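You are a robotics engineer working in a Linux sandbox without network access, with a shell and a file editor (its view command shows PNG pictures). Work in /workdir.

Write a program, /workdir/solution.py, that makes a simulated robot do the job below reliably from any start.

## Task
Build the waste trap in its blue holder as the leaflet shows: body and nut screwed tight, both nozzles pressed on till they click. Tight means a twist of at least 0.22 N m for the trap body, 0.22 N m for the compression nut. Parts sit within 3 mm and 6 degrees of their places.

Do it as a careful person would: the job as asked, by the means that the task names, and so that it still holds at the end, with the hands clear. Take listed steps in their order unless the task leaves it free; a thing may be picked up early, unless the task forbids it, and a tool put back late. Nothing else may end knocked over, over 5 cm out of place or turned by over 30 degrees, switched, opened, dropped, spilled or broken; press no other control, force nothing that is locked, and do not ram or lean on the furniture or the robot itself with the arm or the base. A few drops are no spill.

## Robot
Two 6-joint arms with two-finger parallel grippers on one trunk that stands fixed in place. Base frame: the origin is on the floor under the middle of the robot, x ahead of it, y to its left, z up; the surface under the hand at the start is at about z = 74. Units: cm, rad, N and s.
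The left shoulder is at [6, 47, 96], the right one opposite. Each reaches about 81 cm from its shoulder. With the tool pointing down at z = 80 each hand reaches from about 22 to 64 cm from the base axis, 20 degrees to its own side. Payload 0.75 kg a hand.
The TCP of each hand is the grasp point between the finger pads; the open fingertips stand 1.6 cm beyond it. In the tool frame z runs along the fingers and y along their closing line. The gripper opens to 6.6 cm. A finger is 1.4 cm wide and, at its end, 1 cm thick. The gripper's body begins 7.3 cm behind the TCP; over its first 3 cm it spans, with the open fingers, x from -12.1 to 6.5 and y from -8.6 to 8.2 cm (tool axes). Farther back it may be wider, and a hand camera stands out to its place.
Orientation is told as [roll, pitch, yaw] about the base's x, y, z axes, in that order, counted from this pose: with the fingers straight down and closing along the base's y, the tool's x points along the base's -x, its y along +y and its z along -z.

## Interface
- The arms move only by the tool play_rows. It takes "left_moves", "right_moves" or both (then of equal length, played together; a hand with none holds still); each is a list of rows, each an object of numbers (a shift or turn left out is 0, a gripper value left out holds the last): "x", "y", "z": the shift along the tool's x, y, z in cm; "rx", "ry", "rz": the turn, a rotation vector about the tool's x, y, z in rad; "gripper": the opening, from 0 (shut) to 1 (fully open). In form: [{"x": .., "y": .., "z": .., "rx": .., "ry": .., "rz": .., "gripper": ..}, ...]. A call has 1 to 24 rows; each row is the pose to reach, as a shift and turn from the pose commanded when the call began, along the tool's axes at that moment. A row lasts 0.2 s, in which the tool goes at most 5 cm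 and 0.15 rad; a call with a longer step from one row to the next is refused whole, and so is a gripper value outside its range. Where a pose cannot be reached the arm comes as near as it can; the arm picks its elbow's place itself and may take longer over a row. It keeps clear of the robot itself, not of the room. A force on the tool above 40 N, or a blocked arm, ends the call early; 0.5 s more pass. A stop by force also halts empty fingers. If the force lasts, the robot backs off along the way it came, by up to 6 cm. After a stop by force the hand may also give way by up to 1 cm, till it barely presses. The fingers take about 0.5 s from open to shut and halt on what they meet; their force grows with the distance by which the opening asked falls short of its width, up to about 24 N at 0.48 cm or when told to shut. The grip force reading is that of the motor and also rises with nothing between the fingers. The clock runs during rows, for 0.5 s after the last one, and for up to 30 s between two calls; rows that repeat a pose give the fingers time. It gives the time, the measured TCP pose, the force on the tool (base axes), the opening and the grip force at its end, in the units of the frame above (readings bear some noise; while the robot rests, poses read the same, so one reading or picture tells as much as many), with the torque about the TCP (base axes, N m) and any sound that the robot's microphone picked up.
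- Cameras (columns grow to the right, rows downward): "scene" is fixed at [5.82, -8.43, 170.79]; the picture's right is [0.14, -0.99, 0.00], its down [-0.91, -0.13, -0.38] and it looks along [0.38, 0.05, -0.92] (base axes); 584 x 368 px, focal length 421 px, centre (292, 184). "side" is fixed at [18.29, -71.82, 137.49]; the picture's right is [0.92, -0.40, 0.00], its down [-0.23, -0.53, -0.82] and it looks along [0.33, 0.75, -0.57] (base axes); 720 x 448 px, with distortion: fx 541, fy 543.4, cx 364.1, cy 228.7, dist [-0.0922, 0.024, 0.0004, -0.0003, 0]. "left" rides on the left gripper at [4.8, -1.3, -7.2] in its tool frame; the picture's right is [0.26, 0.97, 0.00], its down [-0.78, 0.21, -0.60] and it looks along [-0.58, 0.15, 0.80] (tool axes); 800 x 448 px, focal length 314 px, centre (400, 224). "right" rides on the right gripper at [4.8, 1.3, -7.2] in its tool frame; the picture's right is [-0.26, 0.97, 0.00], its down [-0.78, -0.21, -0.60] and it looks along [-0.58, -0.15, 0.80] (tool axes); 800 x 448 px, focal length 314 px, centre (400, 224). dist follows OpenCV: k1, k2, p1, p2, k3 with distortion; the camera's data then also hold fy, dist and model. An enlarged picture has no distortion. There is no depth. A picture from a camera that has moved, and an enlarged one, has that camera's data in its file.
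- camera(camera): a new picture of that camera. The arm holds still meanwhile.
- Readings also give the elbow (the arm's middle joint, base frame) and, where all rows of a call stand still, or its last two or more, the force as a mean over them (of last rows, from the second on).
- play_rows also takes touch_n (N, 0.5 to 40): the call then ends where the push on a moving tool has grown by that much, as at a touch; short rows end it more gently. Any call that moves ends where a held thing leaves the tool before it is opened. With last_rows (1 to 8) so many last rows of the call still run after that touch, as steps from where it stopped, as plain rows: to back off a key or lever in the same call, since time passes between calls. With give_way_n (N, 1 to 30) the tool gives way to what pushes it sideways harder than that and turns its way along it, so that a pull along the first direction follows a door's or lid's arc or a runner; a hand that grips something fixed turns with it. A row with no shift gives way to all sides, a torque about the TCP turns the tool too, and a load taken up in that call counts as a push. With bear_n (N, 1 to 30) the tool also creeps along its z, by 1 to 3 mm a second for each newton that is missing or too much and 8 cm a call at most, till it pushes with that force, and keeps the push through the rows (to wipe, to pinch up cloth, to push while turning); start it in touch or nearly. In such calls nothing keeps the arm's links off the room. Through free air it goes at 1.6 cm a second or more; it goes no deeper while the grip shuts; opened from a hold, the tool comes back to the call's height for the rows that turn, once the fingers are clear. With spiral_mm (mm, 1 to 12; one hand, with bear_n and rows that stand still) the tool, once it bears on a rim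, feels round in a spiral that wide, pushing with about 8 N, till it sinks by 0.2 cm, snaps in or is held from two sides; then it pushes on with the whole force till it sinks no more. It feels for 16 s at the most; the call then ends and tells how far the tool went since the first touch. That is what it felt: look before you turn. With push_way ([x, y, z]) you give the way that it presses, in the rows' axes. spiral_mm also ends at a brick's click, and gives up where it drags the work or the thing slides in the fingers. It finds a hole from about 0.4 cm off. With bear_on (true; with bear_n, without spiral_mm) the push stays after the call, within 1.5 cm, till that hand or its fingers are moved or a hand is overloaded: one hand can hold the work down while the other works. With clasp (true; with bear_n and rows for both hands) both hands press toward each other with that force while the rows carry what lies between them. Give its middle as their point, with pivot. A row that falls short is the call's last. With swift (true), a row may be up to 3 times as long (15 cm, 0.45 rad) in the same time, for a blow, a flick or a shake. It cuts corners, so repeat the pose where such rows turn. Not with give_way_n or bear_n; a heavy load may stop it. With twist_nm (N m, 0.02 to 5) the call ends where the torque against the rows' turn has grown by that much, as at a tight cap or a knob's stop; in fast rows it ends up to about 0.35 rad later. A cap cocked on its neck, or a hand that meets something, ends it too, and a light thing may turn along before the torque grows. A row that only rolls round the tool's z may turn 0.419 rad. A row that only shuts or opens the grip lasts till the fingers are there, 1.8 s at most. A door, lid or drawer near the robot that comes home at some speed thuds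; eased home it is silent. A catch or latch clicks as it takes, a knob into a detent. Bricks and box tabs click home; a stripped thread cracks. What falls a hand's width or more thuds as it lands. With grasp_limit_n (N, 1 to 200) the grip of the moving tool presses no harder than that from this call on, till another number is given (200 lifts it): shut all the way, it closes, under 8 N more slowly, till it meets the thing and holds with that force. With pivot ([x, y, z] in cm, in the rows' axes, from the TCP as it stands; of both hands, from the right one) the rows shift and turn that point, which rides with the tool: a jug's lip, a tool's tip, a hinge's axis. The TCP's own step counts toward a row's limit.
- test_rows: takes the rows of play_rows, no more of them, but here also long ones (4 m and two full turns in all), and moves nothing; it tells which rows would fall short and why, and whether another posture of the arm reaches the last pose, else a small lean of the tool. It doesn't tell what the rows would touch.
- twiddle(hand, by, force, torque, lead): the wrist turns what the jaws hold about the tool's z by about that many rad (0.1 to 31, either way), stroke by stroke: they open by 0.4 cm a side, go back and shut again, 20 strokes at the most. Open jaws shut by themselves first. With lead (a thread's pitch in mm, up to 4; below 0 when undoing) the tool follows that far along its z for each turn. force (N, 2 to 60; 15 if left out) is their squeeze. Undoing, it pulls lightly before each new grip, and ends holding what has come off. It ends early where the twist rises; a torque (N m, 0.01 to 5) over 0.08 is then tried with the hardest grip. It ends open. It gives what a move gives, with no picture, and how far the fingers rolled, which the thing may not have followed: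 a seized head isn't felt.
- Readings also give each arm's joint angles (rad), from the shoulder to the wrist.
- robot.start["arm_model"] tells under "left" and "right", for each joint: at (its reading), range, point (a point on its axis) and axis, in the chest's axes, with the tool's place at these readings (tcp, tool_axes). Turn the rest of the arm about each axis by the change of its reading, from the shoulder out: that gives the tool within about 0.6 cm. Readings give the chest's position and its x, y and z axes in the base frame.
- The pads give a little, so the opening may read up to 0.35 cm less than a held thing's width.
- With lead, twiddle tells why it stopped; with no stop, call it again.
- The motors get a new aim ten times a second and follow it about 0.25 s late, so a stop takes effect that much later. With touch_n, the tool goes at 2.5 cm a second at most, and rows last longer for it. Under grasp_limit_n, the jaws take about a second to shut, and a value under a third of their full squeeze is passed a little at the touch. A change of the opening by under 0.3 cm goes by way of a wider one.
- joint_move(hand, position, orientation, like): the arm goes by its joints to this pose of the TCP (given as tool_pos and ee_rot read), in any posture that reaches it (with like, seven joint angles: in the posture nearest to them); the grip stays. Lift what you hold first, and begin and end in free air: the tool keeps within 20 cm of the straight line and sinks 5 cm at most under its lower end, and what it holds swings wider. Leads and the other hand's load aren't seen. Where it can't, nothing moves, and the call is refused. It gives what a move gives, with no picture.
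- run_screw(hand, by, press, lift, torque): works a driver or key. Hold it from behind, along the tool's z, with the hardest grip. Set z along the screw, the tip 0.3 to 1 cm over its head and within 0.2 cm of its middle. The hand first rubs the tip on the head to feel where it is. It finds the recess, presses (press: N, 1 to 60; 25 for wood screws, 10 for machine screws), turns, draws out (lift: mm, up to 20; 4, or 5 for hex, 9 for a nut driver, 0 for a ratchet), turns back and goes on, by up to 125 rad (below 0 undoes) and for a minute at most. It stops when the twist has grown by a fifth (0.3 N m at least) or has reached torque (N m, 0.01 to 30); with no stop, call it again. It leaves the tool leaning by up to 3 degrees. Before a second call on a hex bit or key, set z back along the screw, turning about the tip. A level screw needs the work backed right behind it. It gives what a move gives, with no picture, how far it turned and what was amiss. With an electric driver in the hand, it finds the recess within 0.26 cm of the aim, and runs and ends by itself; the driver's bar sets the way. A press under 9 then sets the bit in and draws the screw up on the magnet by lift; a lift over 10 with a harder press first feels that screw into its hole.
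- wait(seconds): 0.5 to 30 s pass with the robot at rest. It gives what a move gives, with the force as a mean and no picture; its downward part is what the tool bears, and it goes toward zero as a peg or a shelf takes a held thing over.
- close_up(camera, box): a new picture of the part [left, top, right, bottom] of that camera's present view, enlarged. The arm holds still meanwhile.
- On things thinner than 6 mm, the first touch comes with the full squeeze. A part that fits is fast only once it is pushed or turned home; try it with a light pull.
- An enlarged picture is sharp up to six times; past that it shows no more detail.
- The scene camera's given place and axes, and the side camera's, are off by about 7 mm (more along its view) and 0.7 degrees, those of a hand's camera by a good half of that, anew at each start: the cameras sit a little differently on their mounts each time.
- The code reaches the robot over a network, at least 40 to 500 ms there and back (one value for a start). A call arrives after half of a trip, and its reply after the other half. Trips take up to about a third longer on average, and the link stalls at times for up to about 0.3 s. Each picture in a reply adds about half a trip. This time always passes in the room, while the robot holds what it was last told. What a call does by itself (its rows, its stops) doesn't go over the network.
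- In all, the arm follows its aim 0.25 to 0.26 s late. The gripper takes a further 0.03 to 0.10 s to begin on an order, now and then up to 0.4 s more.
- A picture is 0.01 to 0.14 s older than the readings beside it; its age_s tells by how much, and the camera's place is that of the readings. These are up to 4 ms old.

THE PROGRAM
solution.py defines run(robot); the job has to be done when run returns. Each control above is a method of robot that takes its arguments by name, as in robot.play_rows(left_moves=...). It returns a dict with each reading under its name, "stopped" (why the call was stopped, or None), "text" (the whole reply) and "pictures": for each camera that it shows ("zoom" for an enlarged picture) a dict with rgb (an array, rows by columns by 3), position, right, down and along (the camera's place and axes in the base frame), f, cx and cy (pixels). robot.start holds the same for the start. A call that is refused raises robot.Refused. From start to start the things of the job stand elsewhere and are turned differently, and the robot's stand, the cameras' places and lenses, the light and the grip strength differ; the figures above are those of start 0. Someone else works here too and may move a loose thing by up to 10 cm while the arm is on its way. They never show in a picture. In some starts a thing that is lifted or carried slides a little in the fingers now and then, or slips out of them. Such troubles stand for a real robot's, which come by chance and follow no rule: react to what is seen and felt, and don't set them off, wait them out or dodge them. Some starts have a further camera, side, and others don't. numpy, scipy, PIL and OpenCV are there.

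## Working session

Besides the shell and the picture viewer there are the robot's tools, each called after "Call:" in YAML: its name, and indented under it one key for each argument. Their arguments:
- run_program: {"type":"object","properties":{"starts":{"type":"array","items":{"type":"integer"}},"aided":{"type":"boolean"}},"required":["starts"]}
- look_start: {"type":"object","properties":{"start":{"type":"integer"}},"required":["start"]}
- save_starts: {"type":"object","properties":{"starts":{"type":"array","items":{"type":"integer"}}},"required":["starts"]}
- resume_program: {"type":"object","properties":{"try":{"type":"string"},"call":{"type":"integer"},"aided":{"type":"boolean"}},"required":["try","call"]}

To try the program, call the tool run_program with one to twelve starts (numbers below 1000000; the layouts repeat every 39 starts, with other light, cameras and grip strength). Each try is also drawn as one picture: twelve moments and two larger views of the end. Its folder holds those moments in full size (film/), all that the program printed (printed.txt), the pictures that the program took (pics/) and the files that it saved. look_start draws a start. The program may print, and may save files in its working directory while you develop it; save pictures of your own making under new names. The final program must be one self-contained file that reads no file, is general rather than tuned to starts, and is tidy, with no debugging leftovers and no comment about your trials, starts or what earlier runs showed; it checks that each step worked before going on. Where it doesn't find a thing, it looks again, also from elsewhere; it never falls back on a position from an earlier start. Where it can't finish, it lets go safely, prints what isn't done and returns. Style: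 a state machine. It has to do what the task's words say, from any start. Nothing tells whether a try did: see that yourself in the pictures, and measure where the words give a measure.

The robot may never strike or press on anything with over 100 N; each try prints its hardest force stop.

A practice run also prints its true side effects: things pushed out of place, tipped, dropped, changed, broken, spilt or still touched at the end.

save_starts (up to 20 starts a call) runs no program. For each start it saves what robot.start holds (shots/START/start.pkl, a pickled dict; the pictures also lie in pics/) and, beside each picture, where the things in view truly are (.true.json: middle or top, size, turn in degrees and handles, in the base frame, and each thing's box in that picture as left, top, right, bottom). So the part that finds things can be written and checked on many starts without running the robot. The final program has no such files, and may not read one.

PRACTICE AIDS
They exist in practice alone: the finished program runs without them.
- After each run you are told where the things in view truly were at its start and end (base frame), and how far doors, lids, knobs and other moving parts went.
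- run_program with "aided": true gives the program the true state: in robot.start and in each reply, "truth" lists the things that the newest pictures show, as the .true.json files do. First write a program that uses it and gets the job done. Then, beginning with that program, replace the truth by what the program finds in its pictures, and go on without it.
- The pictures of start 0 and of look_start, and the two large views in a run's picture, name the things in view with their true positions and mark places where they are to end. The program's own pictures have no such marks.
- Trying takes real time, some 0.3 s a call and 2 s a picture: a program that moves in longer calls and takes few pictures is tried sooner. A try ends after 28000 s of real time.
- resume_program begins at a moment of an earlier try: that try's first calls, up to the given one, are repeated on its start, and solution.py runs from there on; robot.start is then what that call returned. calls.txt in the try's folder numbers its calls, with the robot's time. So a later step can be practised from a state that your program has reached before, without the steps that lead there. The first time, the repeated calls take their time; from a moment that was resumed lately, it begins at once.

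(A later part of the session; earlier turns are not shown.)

View /tmp/m.png

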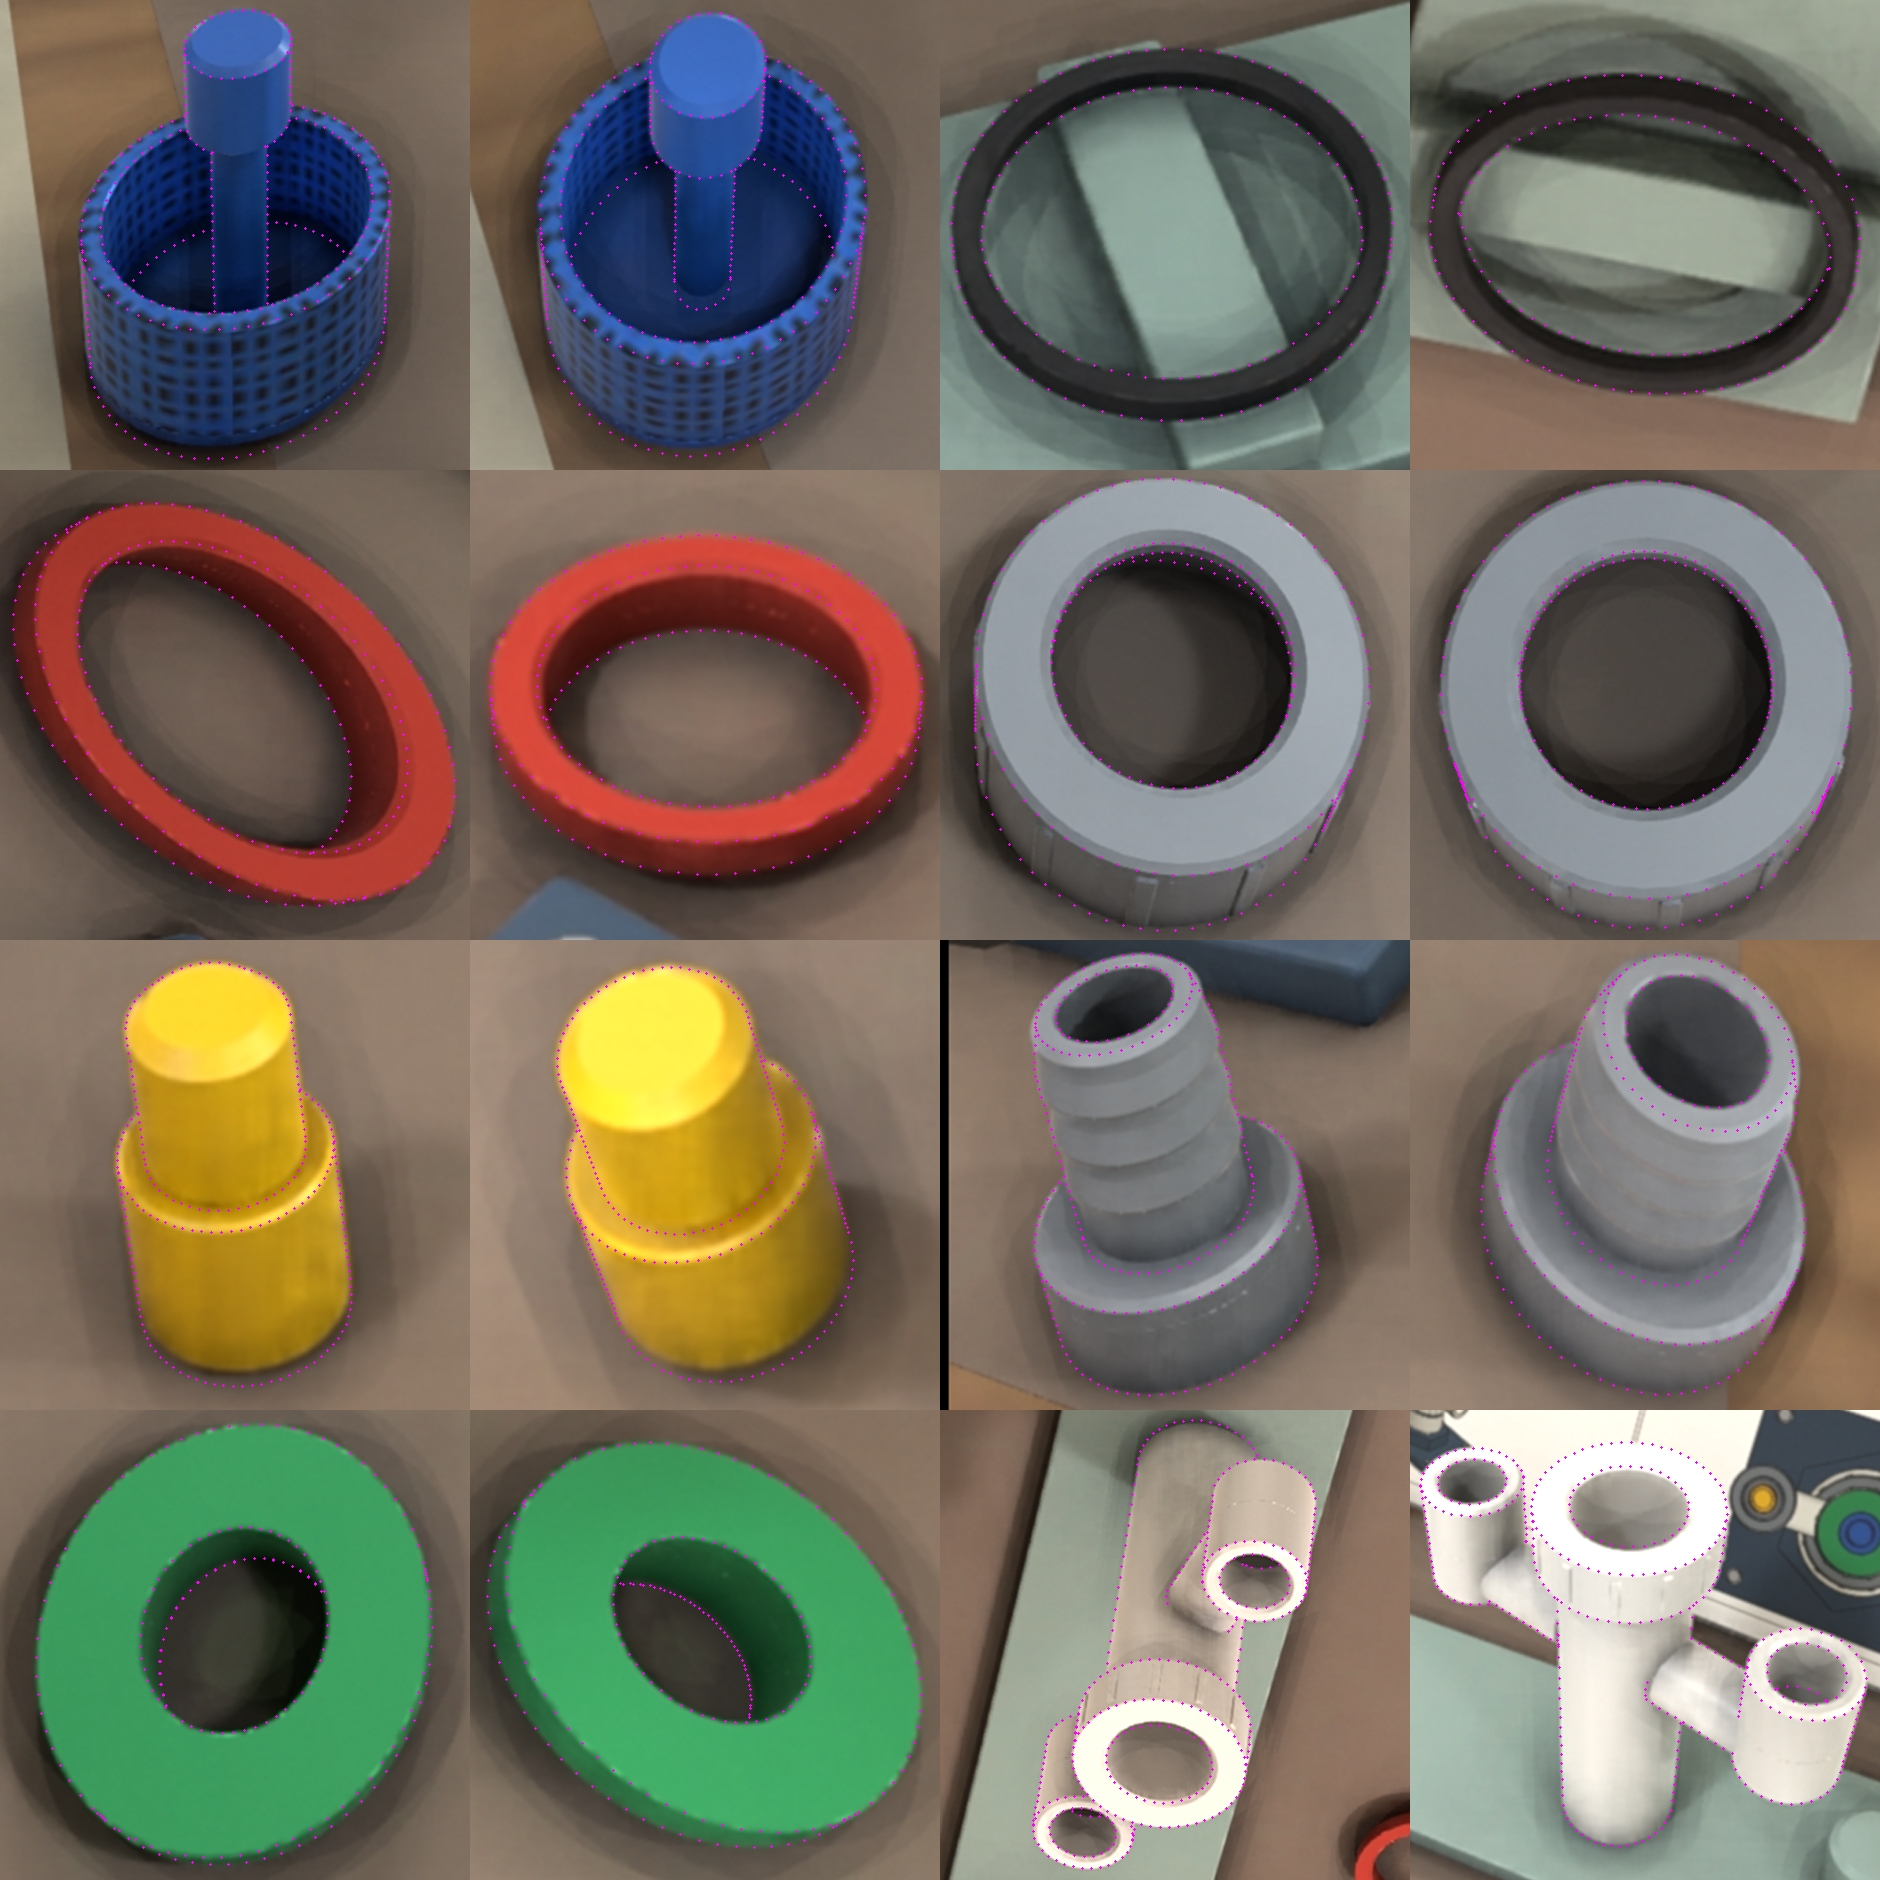

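```bash
cd /workdir; ls; ls dev runs shots; wc -l dev/*.py
```

```text
dev
pics
runs
shots
solution.py
start0
dev:
P.json
ba.py
e1.py
e2.py
e3.py
kin.py
lib.py
mk.sh
mont.py
p0_head.py
p1_solid.py
p2_fit.py
p3_arm.py
shapes0.py
show.py
viz.py
xlib.py

runs:
001_start0
003_start8
004_start8
005_start8

shots:
0
1
10
11
2
3
4
5
6
7
8
9
   76 dev/ba.py
   19 dev/e1.py
   16 dev/e2.py
   35 dev/e3.py
   20 dev/kin.py
  539 dev/lib.py
   10 dev/mont.py
   94 dev/p0_head.py
  144 dev/p1_solid.py
  251 dev/p2_fit.py
   50 dev/p3_arm.py
   60 dev/shapes0.py
   11 dev/show.py
   11 dev/viz.py
   51 dev/xlib.py
 1387 total
```

```bash
cd /workdir/dev; cat p0_head.py p1_solid.py
```

```text
"""Builds the waste trap in its holder, step by step as the leaflet shows.

Units are cm, rad, N and s. Poses are 4 x 4 matrices in the base frame unless said otherwise.
"""
import itertools

import cv2
import numpy as np
from scipy import ndimage
from scipy.spatial import ConvexHull
from scipy.spatial.transform import Rotation

TABLE = 74.0
UP = np.array([0.0, 0.0, 1.0])


# ---------------------------------------------------------------- poses

def rot_x(a):
    c, s = np.cos(a), np.sin(a)
    return np.array([[1, 0, 0], [0, c, -s], [0, s, c]])


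def rot_y(a):
    c, s = np.cos(a), np.sin(a)
    return np.array([[c, 0, s], [0, 1, 0], [-s, 0, c]])


def rot_z(a):
    c, s = np.cos(a), np.sin(a)
    return np.array([[c, -s, 0], [s, c, 0], [0, 0, 1]])


def rot_exp(w):
    return cv2.Rodrigues(np.array(w, float))[0]


def rot_log(R):
    return Rotation.from_matrix(R).as_rotvec()


def pose(p=(0, 0, 0), R=None):
    T = np.eye(4)
    T[:3, 3] = p
    if R is not None:
        T[:3, :3] = R
    return T


def inverse(T):
    return pose(-T[:3, :3].T @ T[:3, 3], T[:3, :3].T)


def carry(T, points):
    return np.asarray(points, float) @ T[:3, :3].T + T[:3, 3]


def twist(T):
    """Shift and rotation vector of a pose, as six numbers."""
    return np.concatenate([T[:3, 3], rot_log(T[:3, :3])])


def untwist(x):
    return pose(x[:3], rot_exp(x[3:]))


def shifted(T, d):
    return pose(T[:3, 3] + d, T[:3, :3])


def unit(v):
    v = np.asarray(v, float)
    return v / (np.linalg.norm(v, axis=-1, keepdims=True) + 1e-12)


def wrap(a, period=2 * np.pi):
    return (a + period / 2) % period - period / 2


def swing(a, b):
    """The smallest rotation that takes direction a to direction b."""
    a, b = unit(a), unit(b)
    n = np.cross(a, b)
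    return rot_exp(unit(n) * np.arctan2(np.linalg.norm(n), a @ b))


def heading(T):
    return np.arctan2(T[1, 0], T[0, 0])


def lean(T):
    return np.arccos(np.clip(T[2, 2], -1, 1))


# ---------------------------------------------------------------- shapes

(NOTHING, MAT, SLATE, SAGE, WHITE, GREY, YELLOW, RED, GREEN, BLUE, BLACK, STEEL) = range(12)


class Lathe:
    """A piece turned about its z axis. The profile runs outward along the foot, up, and in again."""

    def __init__(self, profile, paint, at=None):
        self.paint, self.at = paint, np.eye(4) if at is None else at
        profile = np.array(profile, float)
        self.a, self.b = profile, np.roll(profile, -1, axis=0)
        run = self.b - self.a
        self.normal = unit(np.stack([run[:, 1], -run[:, 0]], axis=1))
        self.real = np.maximum(self.a[:, 0], self.b[:, 0]) > 1e-6
        ring = [[np.cos(t), np.sin(t)] for t in np.arange(12) * np.pi / 6]
        self.corners = carry(self.at, [[r * c, r * s, z] for r, z in profile for c, s in ring])

    def cast(self, eye, rays):
        """Distance to the first hit of each ray, and the surface normal there."""
        o, d = carry(inverse(self.at), eye), rays @ self.at[:3, :3]
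        a, b, n = self.a[self.real], self.b[self.real], self.normal[self.real]
        flat = np.abs(n[:, 0]) < 1e-6
        slope = -n[:, 1] / np.where(flat, 1, n[:, 0])
        r0, dr = a[:, 0] + slope * (o[2] - a[:, 1]), slope * d[:, 2:]
        dd, od = (d[:, :2] ** 2).sum(axis=1, keepdims=True), (d[:, :2] @ o[:2])[:, None]
        A, B, C = dd - dr * dr, od - r0 * dr, o[:2] @ o[:2] - r0 * r0
        with np.errstate(all="ignore"):
            t = (-B - np.sign(n[:, 0]) * np.sqrt(B * B - A * C)) / A
            t = np.where(flat, (a[:, 1] - o[2]) / d[:, 2:], t)
            r, z = np.sqrt(o[:2] @ o[:2] + 2 * od * t + dd * t * t), o[2] + t * d[:, 2:]
            run = b - a
            share = ((r - a[:, 0]) * run[:, 0] + (z - a[:, 1]) * run[:, 1]) / (run ** 2).sum(axis=1)
            on = np.abs((r - a[:, 0]) * n[:, 0] + (z - a[:, 1]) * n[:, 1]) < 1e-3
            t = np.where(on & (share >= 0) & (share <= 1) & (t > 0), t, np.inf)
        k = t.argmin(axis=1)
        t = t[np.arange(len(k)), k]
        out = unit((o + np.where(np.isfinite(t), t, 0)[:, None] * d)[:, :2])
        return t, np.column_stack([out * n[k, :1], n[k, 1]]) @ self.at[:3, :3].T

    def edges(self, eye, gap):
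        """Points and tangents along the creases and outlines that may show from eye."""
        o = carry(inverse(self.at), eye)
        far, bearing = np.hypot(o[0], o[1]) + 1e-9, np.arctan2(o[1], o[0])
        points, tangents = [], []
        for i, ((r, z), n, before) in enumerate(zip(self.a, self.normal, np.roll(self.normal, 1, axis=0))):
            if r > 1e-6:
                count = int(np.clip(2 * np.pi * r / gap, 10, 72))
                t = (np.arange(count) + 0.5) * 2 * np.pi / count
                outward = far * np.cos(t) - r
                front, front_before = (m[0] * outward + m[1] * (o[2] - z) > 0 for m in (n, before))
                t = bearing + t[(front | front_before) if n @ before < 0.6 else (front != front_before)]
                points.append(np.column_stack([r * np.cos(t), r * np.sin(t), np.full(len(t), z)]))
                tangents.append(np.column_stack([-np.sin(t), np.cos(t), 0 * t]))
            run = self.b[i] - self.a[i]
            count = int(min(np.hypot(*run) / gap + 0.5, 24))
            if n[0] > 0.05 and count and abs(c := (r - n[1] * (o[2] - z) / n[0]) / far) < 1:
                rz = self.a[i] + np.outer((np.arange(count) + 0.5) / count, run)
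                for t in (bearing + np.arccos(c), bearing - np.arccos(c)):
                    spin = np.array([[np.cos(t), np.sin(t), 0], [0, 0, 1]])
                    points.append(rz @ spin)
                    tangents.append(np.tile(unit(run @ spin), (count, 1)))
        return carry(self.at, np.vstack(points)), np.vstack(tangents) @ self.at[:3, :3].T


class Block:
    """A convex piece with flat faces. With lines, only these pairs of corners count as its edges."""

    def __init__(self, corners, paint, lines=None):
        self.paint, self.corners = paint, np.array(corners, float)
        hull = ConvexHull(self.corners)
        planes = hull.equations
        self.planes = planes[np.unique(planes.round(5) + 0.0, axis=0, return_index=True)[1]]
        if lines is None:
            lines = sorted({tuple(sorted(set(hull.simplices[i]) & set(hull.simplices[j])))
                            for i, near in enumerate(hull.neighbors) for j in near
                            if planes[i, :3] @ planes[j, :3] < 0.995})
        self.lines = [self.corners[list(ends)] for ends in lines]

    def cast(self, eye, rays):
        toward, height = rays @ self.planes[:, :3].T, self.planes[:, :3] @ eye + self.planes[:, 3]
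        with np.errstate(all="ignore"):
            t = -height / toward
        enter = np.where(toward < 0, t, -np.inf)
        first, last = enter.max(axis=1), np.where(toward >= 0, t, np.inf).min(axis=1)
        return np.where((first <= last) & (first > 0), first, np.inf), self.planes[enter.argmax(axis=1), :3]

    def edges(self, eye, gap):
        points, tangents = [np.zeros((0, 3))], [np.zeros((0, 3))]
        for a, b in self.lines:
            count = int(min(np.linalg.norm(b - a) / gap + 0.4, 40))
            points.append(a + np.outer((np.arange(count) + 0.5) / max(count, 1), b - a))
            tangents.append(np.tile(unit(b - a), (count, 1)))
        return np.vstack(points), np.vstack(tangents)


def prism(outline, low, high, paint, lines=None):
    return Block([[x, y, z] for z in (low, high) for x, y in outline], paint, lines)


def box(x0, x1, y0, y1, low, high, paint, lines=None):
    return prism([(x0, y0), (x1, y0), (x1, y1), (x0, y1)], low, high, paint, lines)


def hexagon(radius):
    return [(radius * np.cos(t), radius * np.sin(t)) for t in np.arange(6) * np.pi / 3]


class Solid:
    """A rigid thing made of pieces."""

    def __init__(self, *pieces):
        self.pieces = pieces
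        self.corners = np.vstack([piece.corners for piece in pieces])
        self.balls = []
        for piece in pieces:
            middle = (piece.corners.min(axis=0) + piece.corners.max(axis=0)) / 2
            self.balls.append((middle, 1.05 * np.linalg.norm(piece.corners - middle, axis=1).max()))
        self.middle = (self.corners.min(axis=0) + self.corners.max(axis=0)) / 2

    def edges(self, eye, gap):
        points, tangents = zip(*(piece.edges(eye, gap) for piece in self.pieces))
        return np.vstack(points), np.vstack(tangents)


def cast(placed, eye, rays):
    """What unit rays from eye meet among (solid, pose) pairs: distance, normal, paint and index."""
    n = len(rays)
    depth, normal, paint, index = np.full(n, np.inf), np.zeros((n, 3)), np.zeros(n, int), np.full(n, -1)
    for k, (solid, T) in enumerate(placed):
        o, d = carry(inverse(T), eye), rays @ T[:3, :3]
        for piece, (middle, radius) in zip(solid.pieces, solid.balls):
            to = middle - o
            outside = to @ to - radius ** 2
            near = np.flatnonzero(d @ to > (np.sqrt(outside) if outside > 0 else -np.inf))
            if len(near):
                t, facing = piece.cast(o, d[near])
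                first = t < depth[near]
                near = near[first]
                depth[near], normal[near] = t[first], facing[first] @ T[:3, :3].T
                paint[near], index[near] = piece.paint, k
    return depth, normal, paint, index
```

```bash
cd /workdir/dev; cat p2_fit.py p3_arm.py
```

```text
# ---------------------------------------------------------------- fitting shapes to pictures

class Link:
    """A pose relative to a parent, with the belief it started from. No spread means it is fixed."""

    def __init__(self, T, spread=None):
        self.T = T.copy()
        self.believe(spread)

    def believe(self, spread):
        self.mean, self.spread = self.T.copy(), None if spread is None else np.array(spread, float)


class Frame:
    """A chain of links from the base frame. With a solid, it is a thing in the room."""

    def __init__(self, *links, solid=None):
        self.links, self.solid = links, solid

    @property
    def T(self):
        T = np.eye(4)
        for link in self.links:
            T = T @ link.T
        return T


# For each paint: the range of its log brightness, its two tints, and how far these scatter.
PAINTS = {
    MAT: (4.0, 4.9, 0.095, -0.012, 0.025),
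    SLATE: (3.5, 4.7, -0.13, 0.0, 0.035),
    SAGE: (4.1, 5.1, 0.0, 0.045, 0.018),
    WHITE: (4.6, 5.7, 0.012, 0.003, 0.02),
    GREY: (3.9, 5.0, -0.015, 0.0, 0.018),
    YELLOW: (4.3, 5.3, 0.42, 0.08, 0.07),
    RED: (3.8, 4.9, 0.42, -0.17, 0.08),
    GREEN: (3.7, 4.8, -0.1, 0.27, 0.06),
    BLUE: (3.6, 4.9, -0.36, -0.06, 0.07),
    BLACK: (2.0, 4.1, 0.0, 0.0, 0.03),
    STEEL: (4.7, 5.7, 0.0, 0.0, 0.03),
}


def shades(rgb):
    """Log brightness and two tints of colours."""
    r, g, b = np.moveaxis(rgb, -1, 0)
    total = r + g + b + 24
    return np.stack([np.log(total / 3), (r - b) / total, (g - (r + b) / 2) / total], axis=-1)


def likeness(shade, paint):
    """From 0 to 1: how well shades suit a paint."""
    low, high, a, b, scatter = PAINTS[paint]
    off = ((np.maximum(low - shade[..., 0], 0) + np.maximum(shade[..., 0] - high, 0)) / 0.15) ** 2
    off = off + ((shade[..., 1] - a) ** 2 + 2 * (shade[..., 2] - b) ** 2) / scatter ** 2
    return 1 / (1 + (off / 5) ** 2)


class View:
    """A picture and the frame of its camera. The gains undo that camera's brightness and colour cast."""

    def __init__(self, picture, camera, gains=(1, 1, 1)):
        self.camera, self.f = camera, picture["f"]
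        self.centre = np.array([picture["cx"], picture["cy"]]) - 0.5
        self.rgb = cv2.GaussianBlur(picture["rgb"] * np.float32(gains), (0, 0), 0.6)
        self.size = np.array(self.rgb.shape[1::-1])
        self.shade, self.maps = shades(self.rgb), {}

    def map(self, paint, blur=0):
        """Where the picture has that paint."""
        if (paint, blur) not in self.maps:
            self.maps[paint, blur] = (cv2.GaussianBlur(self.map(paint), (0, 0), blur) if blur
                                      else likeness(self.shade, paint).astype(np.float32))
        return self.maps[paint, blur]

    def project(self, points):
        local = carry(inverse(self.camera.T), points)
        return self.centre + self.f * local[..., :2] / np.maximum(local[..., 2:], 1e-3)

    def rays(self, pixels):
        local = np.column_stack([(pixels - self.centre) / self.f, np.ones(len(pixels))])
        return unit(local) @ self.camera.T[:3, :3].T

    def holds(self, pixels, margin=3):
        return ((pixels > margin) & (pixels < self.size - 1 - margin)).all(axis=-1)


def camera_pose(picture):
    axes = np.column_stack([picture[k] for k in ("right", "down", "along")])
    return pose(picture["position"], Rotation.from_matrix(axes).as_matrix())


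def lookup(image, pixels):
    flat = pixels.reshape(len(pixels), -1, 2).astype(np.float32)
    found = cv2.remap(image, flat[..., 0], flat[..., 1], cv2.INTER_LINEAR, borderMode=cv2.BORDER_REPLICATE)
    return found.reshape(*pixels.shape[:-1], -1)


class Outline:
    """Points on the edges of one thing that a view should show, and where it does show them."""

    def __init__(self, view, thing, room, spacing=7.0):
        self.view, self.thing = view, thing
        T, eye = thing.T, view.camera.T[:3, 3]
        self.eye = carry(inverse(T), eye)
        self.gap = spacing * np.linalg.norm(self.eye - thing.solid.middle) / view.f
        points, tangents = thing.solid.edges(self.eye, self.gap)
        pixels = view.project(carry(T, points))
        self.kept = np.flatnonzero(view.holds(pixels))
        self.points, self.pixels = points[self.kept], pixels[self.kept]
        if not len(self.kept):
            return
        along = unit(view.project(carry(T, self.points + 0.01 * tangents[self.kept])) - self.pixels)
        self.across = np.column_stack([-along[:, 1], along[:, 0]])
        sides = np.vstack([self.pixels + s * self.across for s in (0, -1.0, 1.0)])
        depth, normal, paint, index = (a.reshape(3, len(along), *a.shape[1:]) for a in
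                                       cast([(t.solid, t.T) for t in room], eye, view.rays(sides)))
        own = np.linalg.norm(carry(T, self.points) - eye, axis=1)
        depth = np.minimum(depth, 1e4)
        mine = index[1:] == room.index(thing)
        shows = (depth[0] > own - 0.15) & mine.any(axis=0) & (mine | (depth[1:] > own - 0.3)).all(axis=0)
        step = ((paint[1] != paint[2]) | (np.abs(depth[1] - depth[2]) > 0.4 + 6 * own / view.f)
                | ((normal[1] * normal[2]).sum(axis=1) < 0.6))
        good = shows & step
        self.kept, self.points, self.pixels = self.kept[good], self.points[good], self.pixels[good]
        flip = (~mine[0] | (mine[1] & (depth[2] < depth[1])))[good, None]
        self.across = np.where(flip, -self.across[good], self.across[good])
        self.inside, self.outside = np.where(flip, paint[:0:-1, good].T, paint[1:, good].T).T

    def __len__(self):
        return len(self.kept)

    def search(self, reach):
        """Finds the likeliest edges within reach pixels across each point."""
        steps = np.arange(-reach - 3, reach + 3.01, 0.5)
        line = self.pixels[:, None] + steps[:, None] * self.across[:, None]
        along = self.across[:, None, ::-1] * [1, -1]
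        colour = sum(lookup(self.view.rgb, line + s * along) for s in (-1.2, 0, 1.2)) / 3
        change = colour[:, 2:] - colour[:, :-2]
        grey = change.mean(axis=2, keepdims=True)
        strength = np.sqrt(grey[..., 0] ** 2 + 3 * ((change - grey) ** 2).sum(axis=2))
        left, middle, right = strength[:, 4:-6], strength[:, 5:-5], strength[:, 6:-4]
        peak = (middle > left) & (middle >= right)
        offset = steps[6:-6] + 0.25 * (left - right) / np.minimum(left - 2 * middle + right, -1e-6) * peak
        score = peak * middle ** 2 / (middle ** 2 + 4.0 ** 2) * (middle / strength.max(axis=1, keepdims=True).clip(1e-3)) ** 0.5
        shade = shades(colour)
        for paint in set(self.inside):
            rows = self.inside == paint
            inner, outer = (likeness(shade[rows, k:k - 12], paint) for k in (1, 11))
            apart = (self.outside[rows] != paint)[:, None]
            score[rows] *= (0.05 + 0.95 * inner) * np.where(apart, 1 - 0.7 * outer, 0.05 + 0.65 * outer)
        score *= self.view.holds(line[:, 6:-6], 1)
        best = np.argsort(-score, axis=1)[:, :4]
        self.offsets, self.scores = np.take_along_axis(offset, best, 1), np.take_along_axis(score, best, 1)

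    def misfit(self, tolerance):
        """Each point's distance from its best edge, and the weight that it deserves."""
        moved = ((self.view.project(carry(self.thing.T, self.points)) - self.pixels) * self.across).sum(axis=1)
        miss = moved[:, None] - self.offsets
        weight = self.scores / (1 + (miss / tolerance) ** 2) ** 2
        best = np.arange(len(miss)), weight.argmax(axis=1)
        return miss[best], weight[best]

    def local(self):
        return carry(inverse(self.view.camera.T) @ self.thing.T, self.points)

    def pull(self):
        """How each point's pixel moves across its edge as the point moves before the camera."""
        local = self.local()
        slant = (self.across * local[:, :2]).sum(axis=1) / local[:, 2]
        return np.column_stack([self.across, -slant]) * (self.view.f / local[:, 2:])

    def motions(self):
        """For each loose link, how its six freedoms move each point before the camera."""
        local, found = self.local(), {}
        for frame, sign in ((self.thing, 1), (self.view.camera, -1)):
            T = inverse(self.view.camera.T)
            for link in frame.links:
                T = T @ link.T
                if link.spread is not None:
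                    axes = np.broadcast_to(T[:3, :3].T, (len(local), 3, 3))
                    motion = np.concatenate([axes, np.cross(axes, (local - T[:3, 3])[:, None])], axis=1)
                    found[link] = found.get(link, 0) + sign * motion
        return found

    def slopes(self):
        pull = self.pull()
        return {link: np.einsum("nij,nj->ni", motion, pull) for link, motion in self.motions().items()}


def loose_links(frames):
    return list(dict.fromkeys(link for frame in frames for link in frame.links if link.spread is not None))


def adjust(outlines, links, tolerance, noise=1.5):
    """One Gauss-Newton step of the links toward the edges found and toward their beliefs."""
    place = {link: slice(6 * i, 6 * i + 6) for i, link in enumerate(links)}
    H, g = np.zeros((6 * len(links),) * 2), np.zeros(6 * len(links))
    for link, at in place.items():
        H[at, at] = np.diag(link.spread ** -2.0)
        g[at] = twist(inverse(link.mean) @ link.T) / link.spread ** 2
    for outline in outlines:
        miss, weight = outline.misfit(tolerance)
        weight = weight / max(noise, tolerance) ** 2
        slopes = {link: slope for link, slope in outline.slopes().items() if link in place}
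        for link, slope in slopes.items():
            g[place[link]] += slope.T @ (weight * miss)
            for other, other_slope in slopes.items():
                H[place[link], place[other]] += slope.T @ (weight[:, None] * other_slope)
    step = -np.linalg.solve(H, g)
    for link, at in place.items():
        link.T = link.T @ untwist(step[at])
    return H


def fit(views, things, room, reaches=(10, 5, 3), links=None):
    """Moves the loose links until the things' edges lie on those in the views."""
    if links is None:
        links = loose_links([view.camera for view in views] + list(things))
    for reach in reaches:
        outlines = [o for view in views for thing in things if len(o := Outline(view, thing, room))]
        for outline in outlines:
            outline.search(reach)
        for share in (0.7, 0.5, 0.35, 0.25):
            adjust(outlines, links, max(share * reach, 0.8))
    return outlines


def align(view, things, room, link, blurs=(12, 8, 5, 3, 2), tries=400):
    """Searches one link's whole spread for the pose that puts the things' outlines on their paints."""
    dice, centre, scatter = np.random.default_rng(0), np.zeros(6), np.diag(link.spread ** 2)
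    for blur in blurs:
        steps = dice.multivariate_normal(centre, scatter, tries, method="eigh")
        steps[0], score = centre, np.zeros(tries)
        for thing in things:
            outline = Outline(view, thing, room, 9.0)
            if not len(outline) or not (rim := outline.inside != outline.outside).any():
                continue
            local = outline.local()[rim] + np.einsum("ki,nij->knj", steps, outline.motions()[link][rim])
            pixels = view.centre + view.f * local[..., :2] / np.maximum(local[..., 2:], 0.5)
            for paint in set(outline.inside[rim]):
                rows = outline.inside[rim] == paint
                aside, image = (1 + 0.7 * blur) * outline.across[rim][rows], view.map(paint, blur)
                step = lookup(image, pixels[:, rows] - aside) - lookup(image, pixels[:, rows] + aside)
                score += step.sum(axis=(1, 2)) / np.sqrt(rim.sum() + 10)
        drift = (twist(inverse(link.mean) @ link.T) + steps) / link.spread
        best = steps[np.argsort(0.02 * (drift ** 2).sum(axis=1) - score)[:tries // 16]]
        link.T = link.T @ untwist(best[:5].mean(axis=0))
        scatter = 1.5 * np.cov(best.T) + 0.1 * scatter


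# ---------------------------------------------------------------- arm geometry

UPPER_ARM, FOREARM, WRIST = np.array([5.955, 0.0, 30.0]), 30.0, 19.97
DOWN = np.diag([-1.0, 1.0, -1.0])


def hand_axes(yaw, pitch=0.0):
    """Tool axes with the fingers down, then swung toward the heading yaw by pitch."""
    return rot_z(yaw) @ rot_y(-pitch) @ DOWN


class Linkage:
    """The six joints of one arm."""

    def __init__(self, model, chest):
        self.shoulder = np.array(model["point"][1]) + chest
        self.sense = -np.sign(model["axis"][0][2])
        self.limits = np.delete(np.array(model["range"]), 2, axis=0)

    def chain(self, q):
        """Elbow, wrist and tool pose at joint angles q."""
        R = rot_z(-self.sense * q[0]) @ rot_y(q[1])
        elbow = self.shoulder + R @ UPPER_ARM
        R = R @ rot_y(q[2] - np.pi / 2)
        wrist = elbow + FOREARM * R[:, 0]
        R = R @ rot_x(-self.sense * q[3]) @ rot_y(q[4]) @ rot_x(-self.sense * q[5])
        return elbow, wrist, pose(wrist + WRIST * R[:, 0], R @ rot_y(np.pi / 2))

    def tool(self, q):
        return self.chain(q)[2]

    def solve(self, T):
        """Joint angles for a tool pose, elbow up and wrist bent down, or None beyond reach."""
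        w = T[:3, 3] - WRIST * T[:3, 2] - self.shoulder
        upper, span = np.linalg.norm(UPPER_ARM), np.linalg.norm(w)
        if not 12 < span < upper + FOREARM - 0.01:
            return None
        bearing, r = np.arctan2(w[1], w[0]), np.hypot(w[0], w[1])
        tip = np.arctan2(r, w[2]) - np.arccos((upper ** 2 + span ** 2 - FOREARM ** 2) / (2 * upper * span))
        slope = np.arctan2(upper * np.cos(tip) - w[2], r - upper * np.sin(tip))
        q1 = tip - np.arctan2(UPPER_ARM[0], UPPER_ARM[2])
        W = (rot_z(bearing) @ rot_y(slope)).T @ T[:3, :3] @ rot_y(-np.pi / 2)
        rolls = np.arctan2(W[1, 0], -W[2, 0]), np.arctan2(W[0, 1], W[0, 2])
        return np.array([-self.sense * bearing, q1, slope + np.pi / 2 - q1, -self.sense * rolls[0],
                         np.arccos(np.clip(W[0, 0], -1, 1)), -self.sense * rolls[1]])

    def bearing(self, p):
        return np.arctan2(p[1] - self.shoulder[1], p[0] - self.shoulder[0])
```

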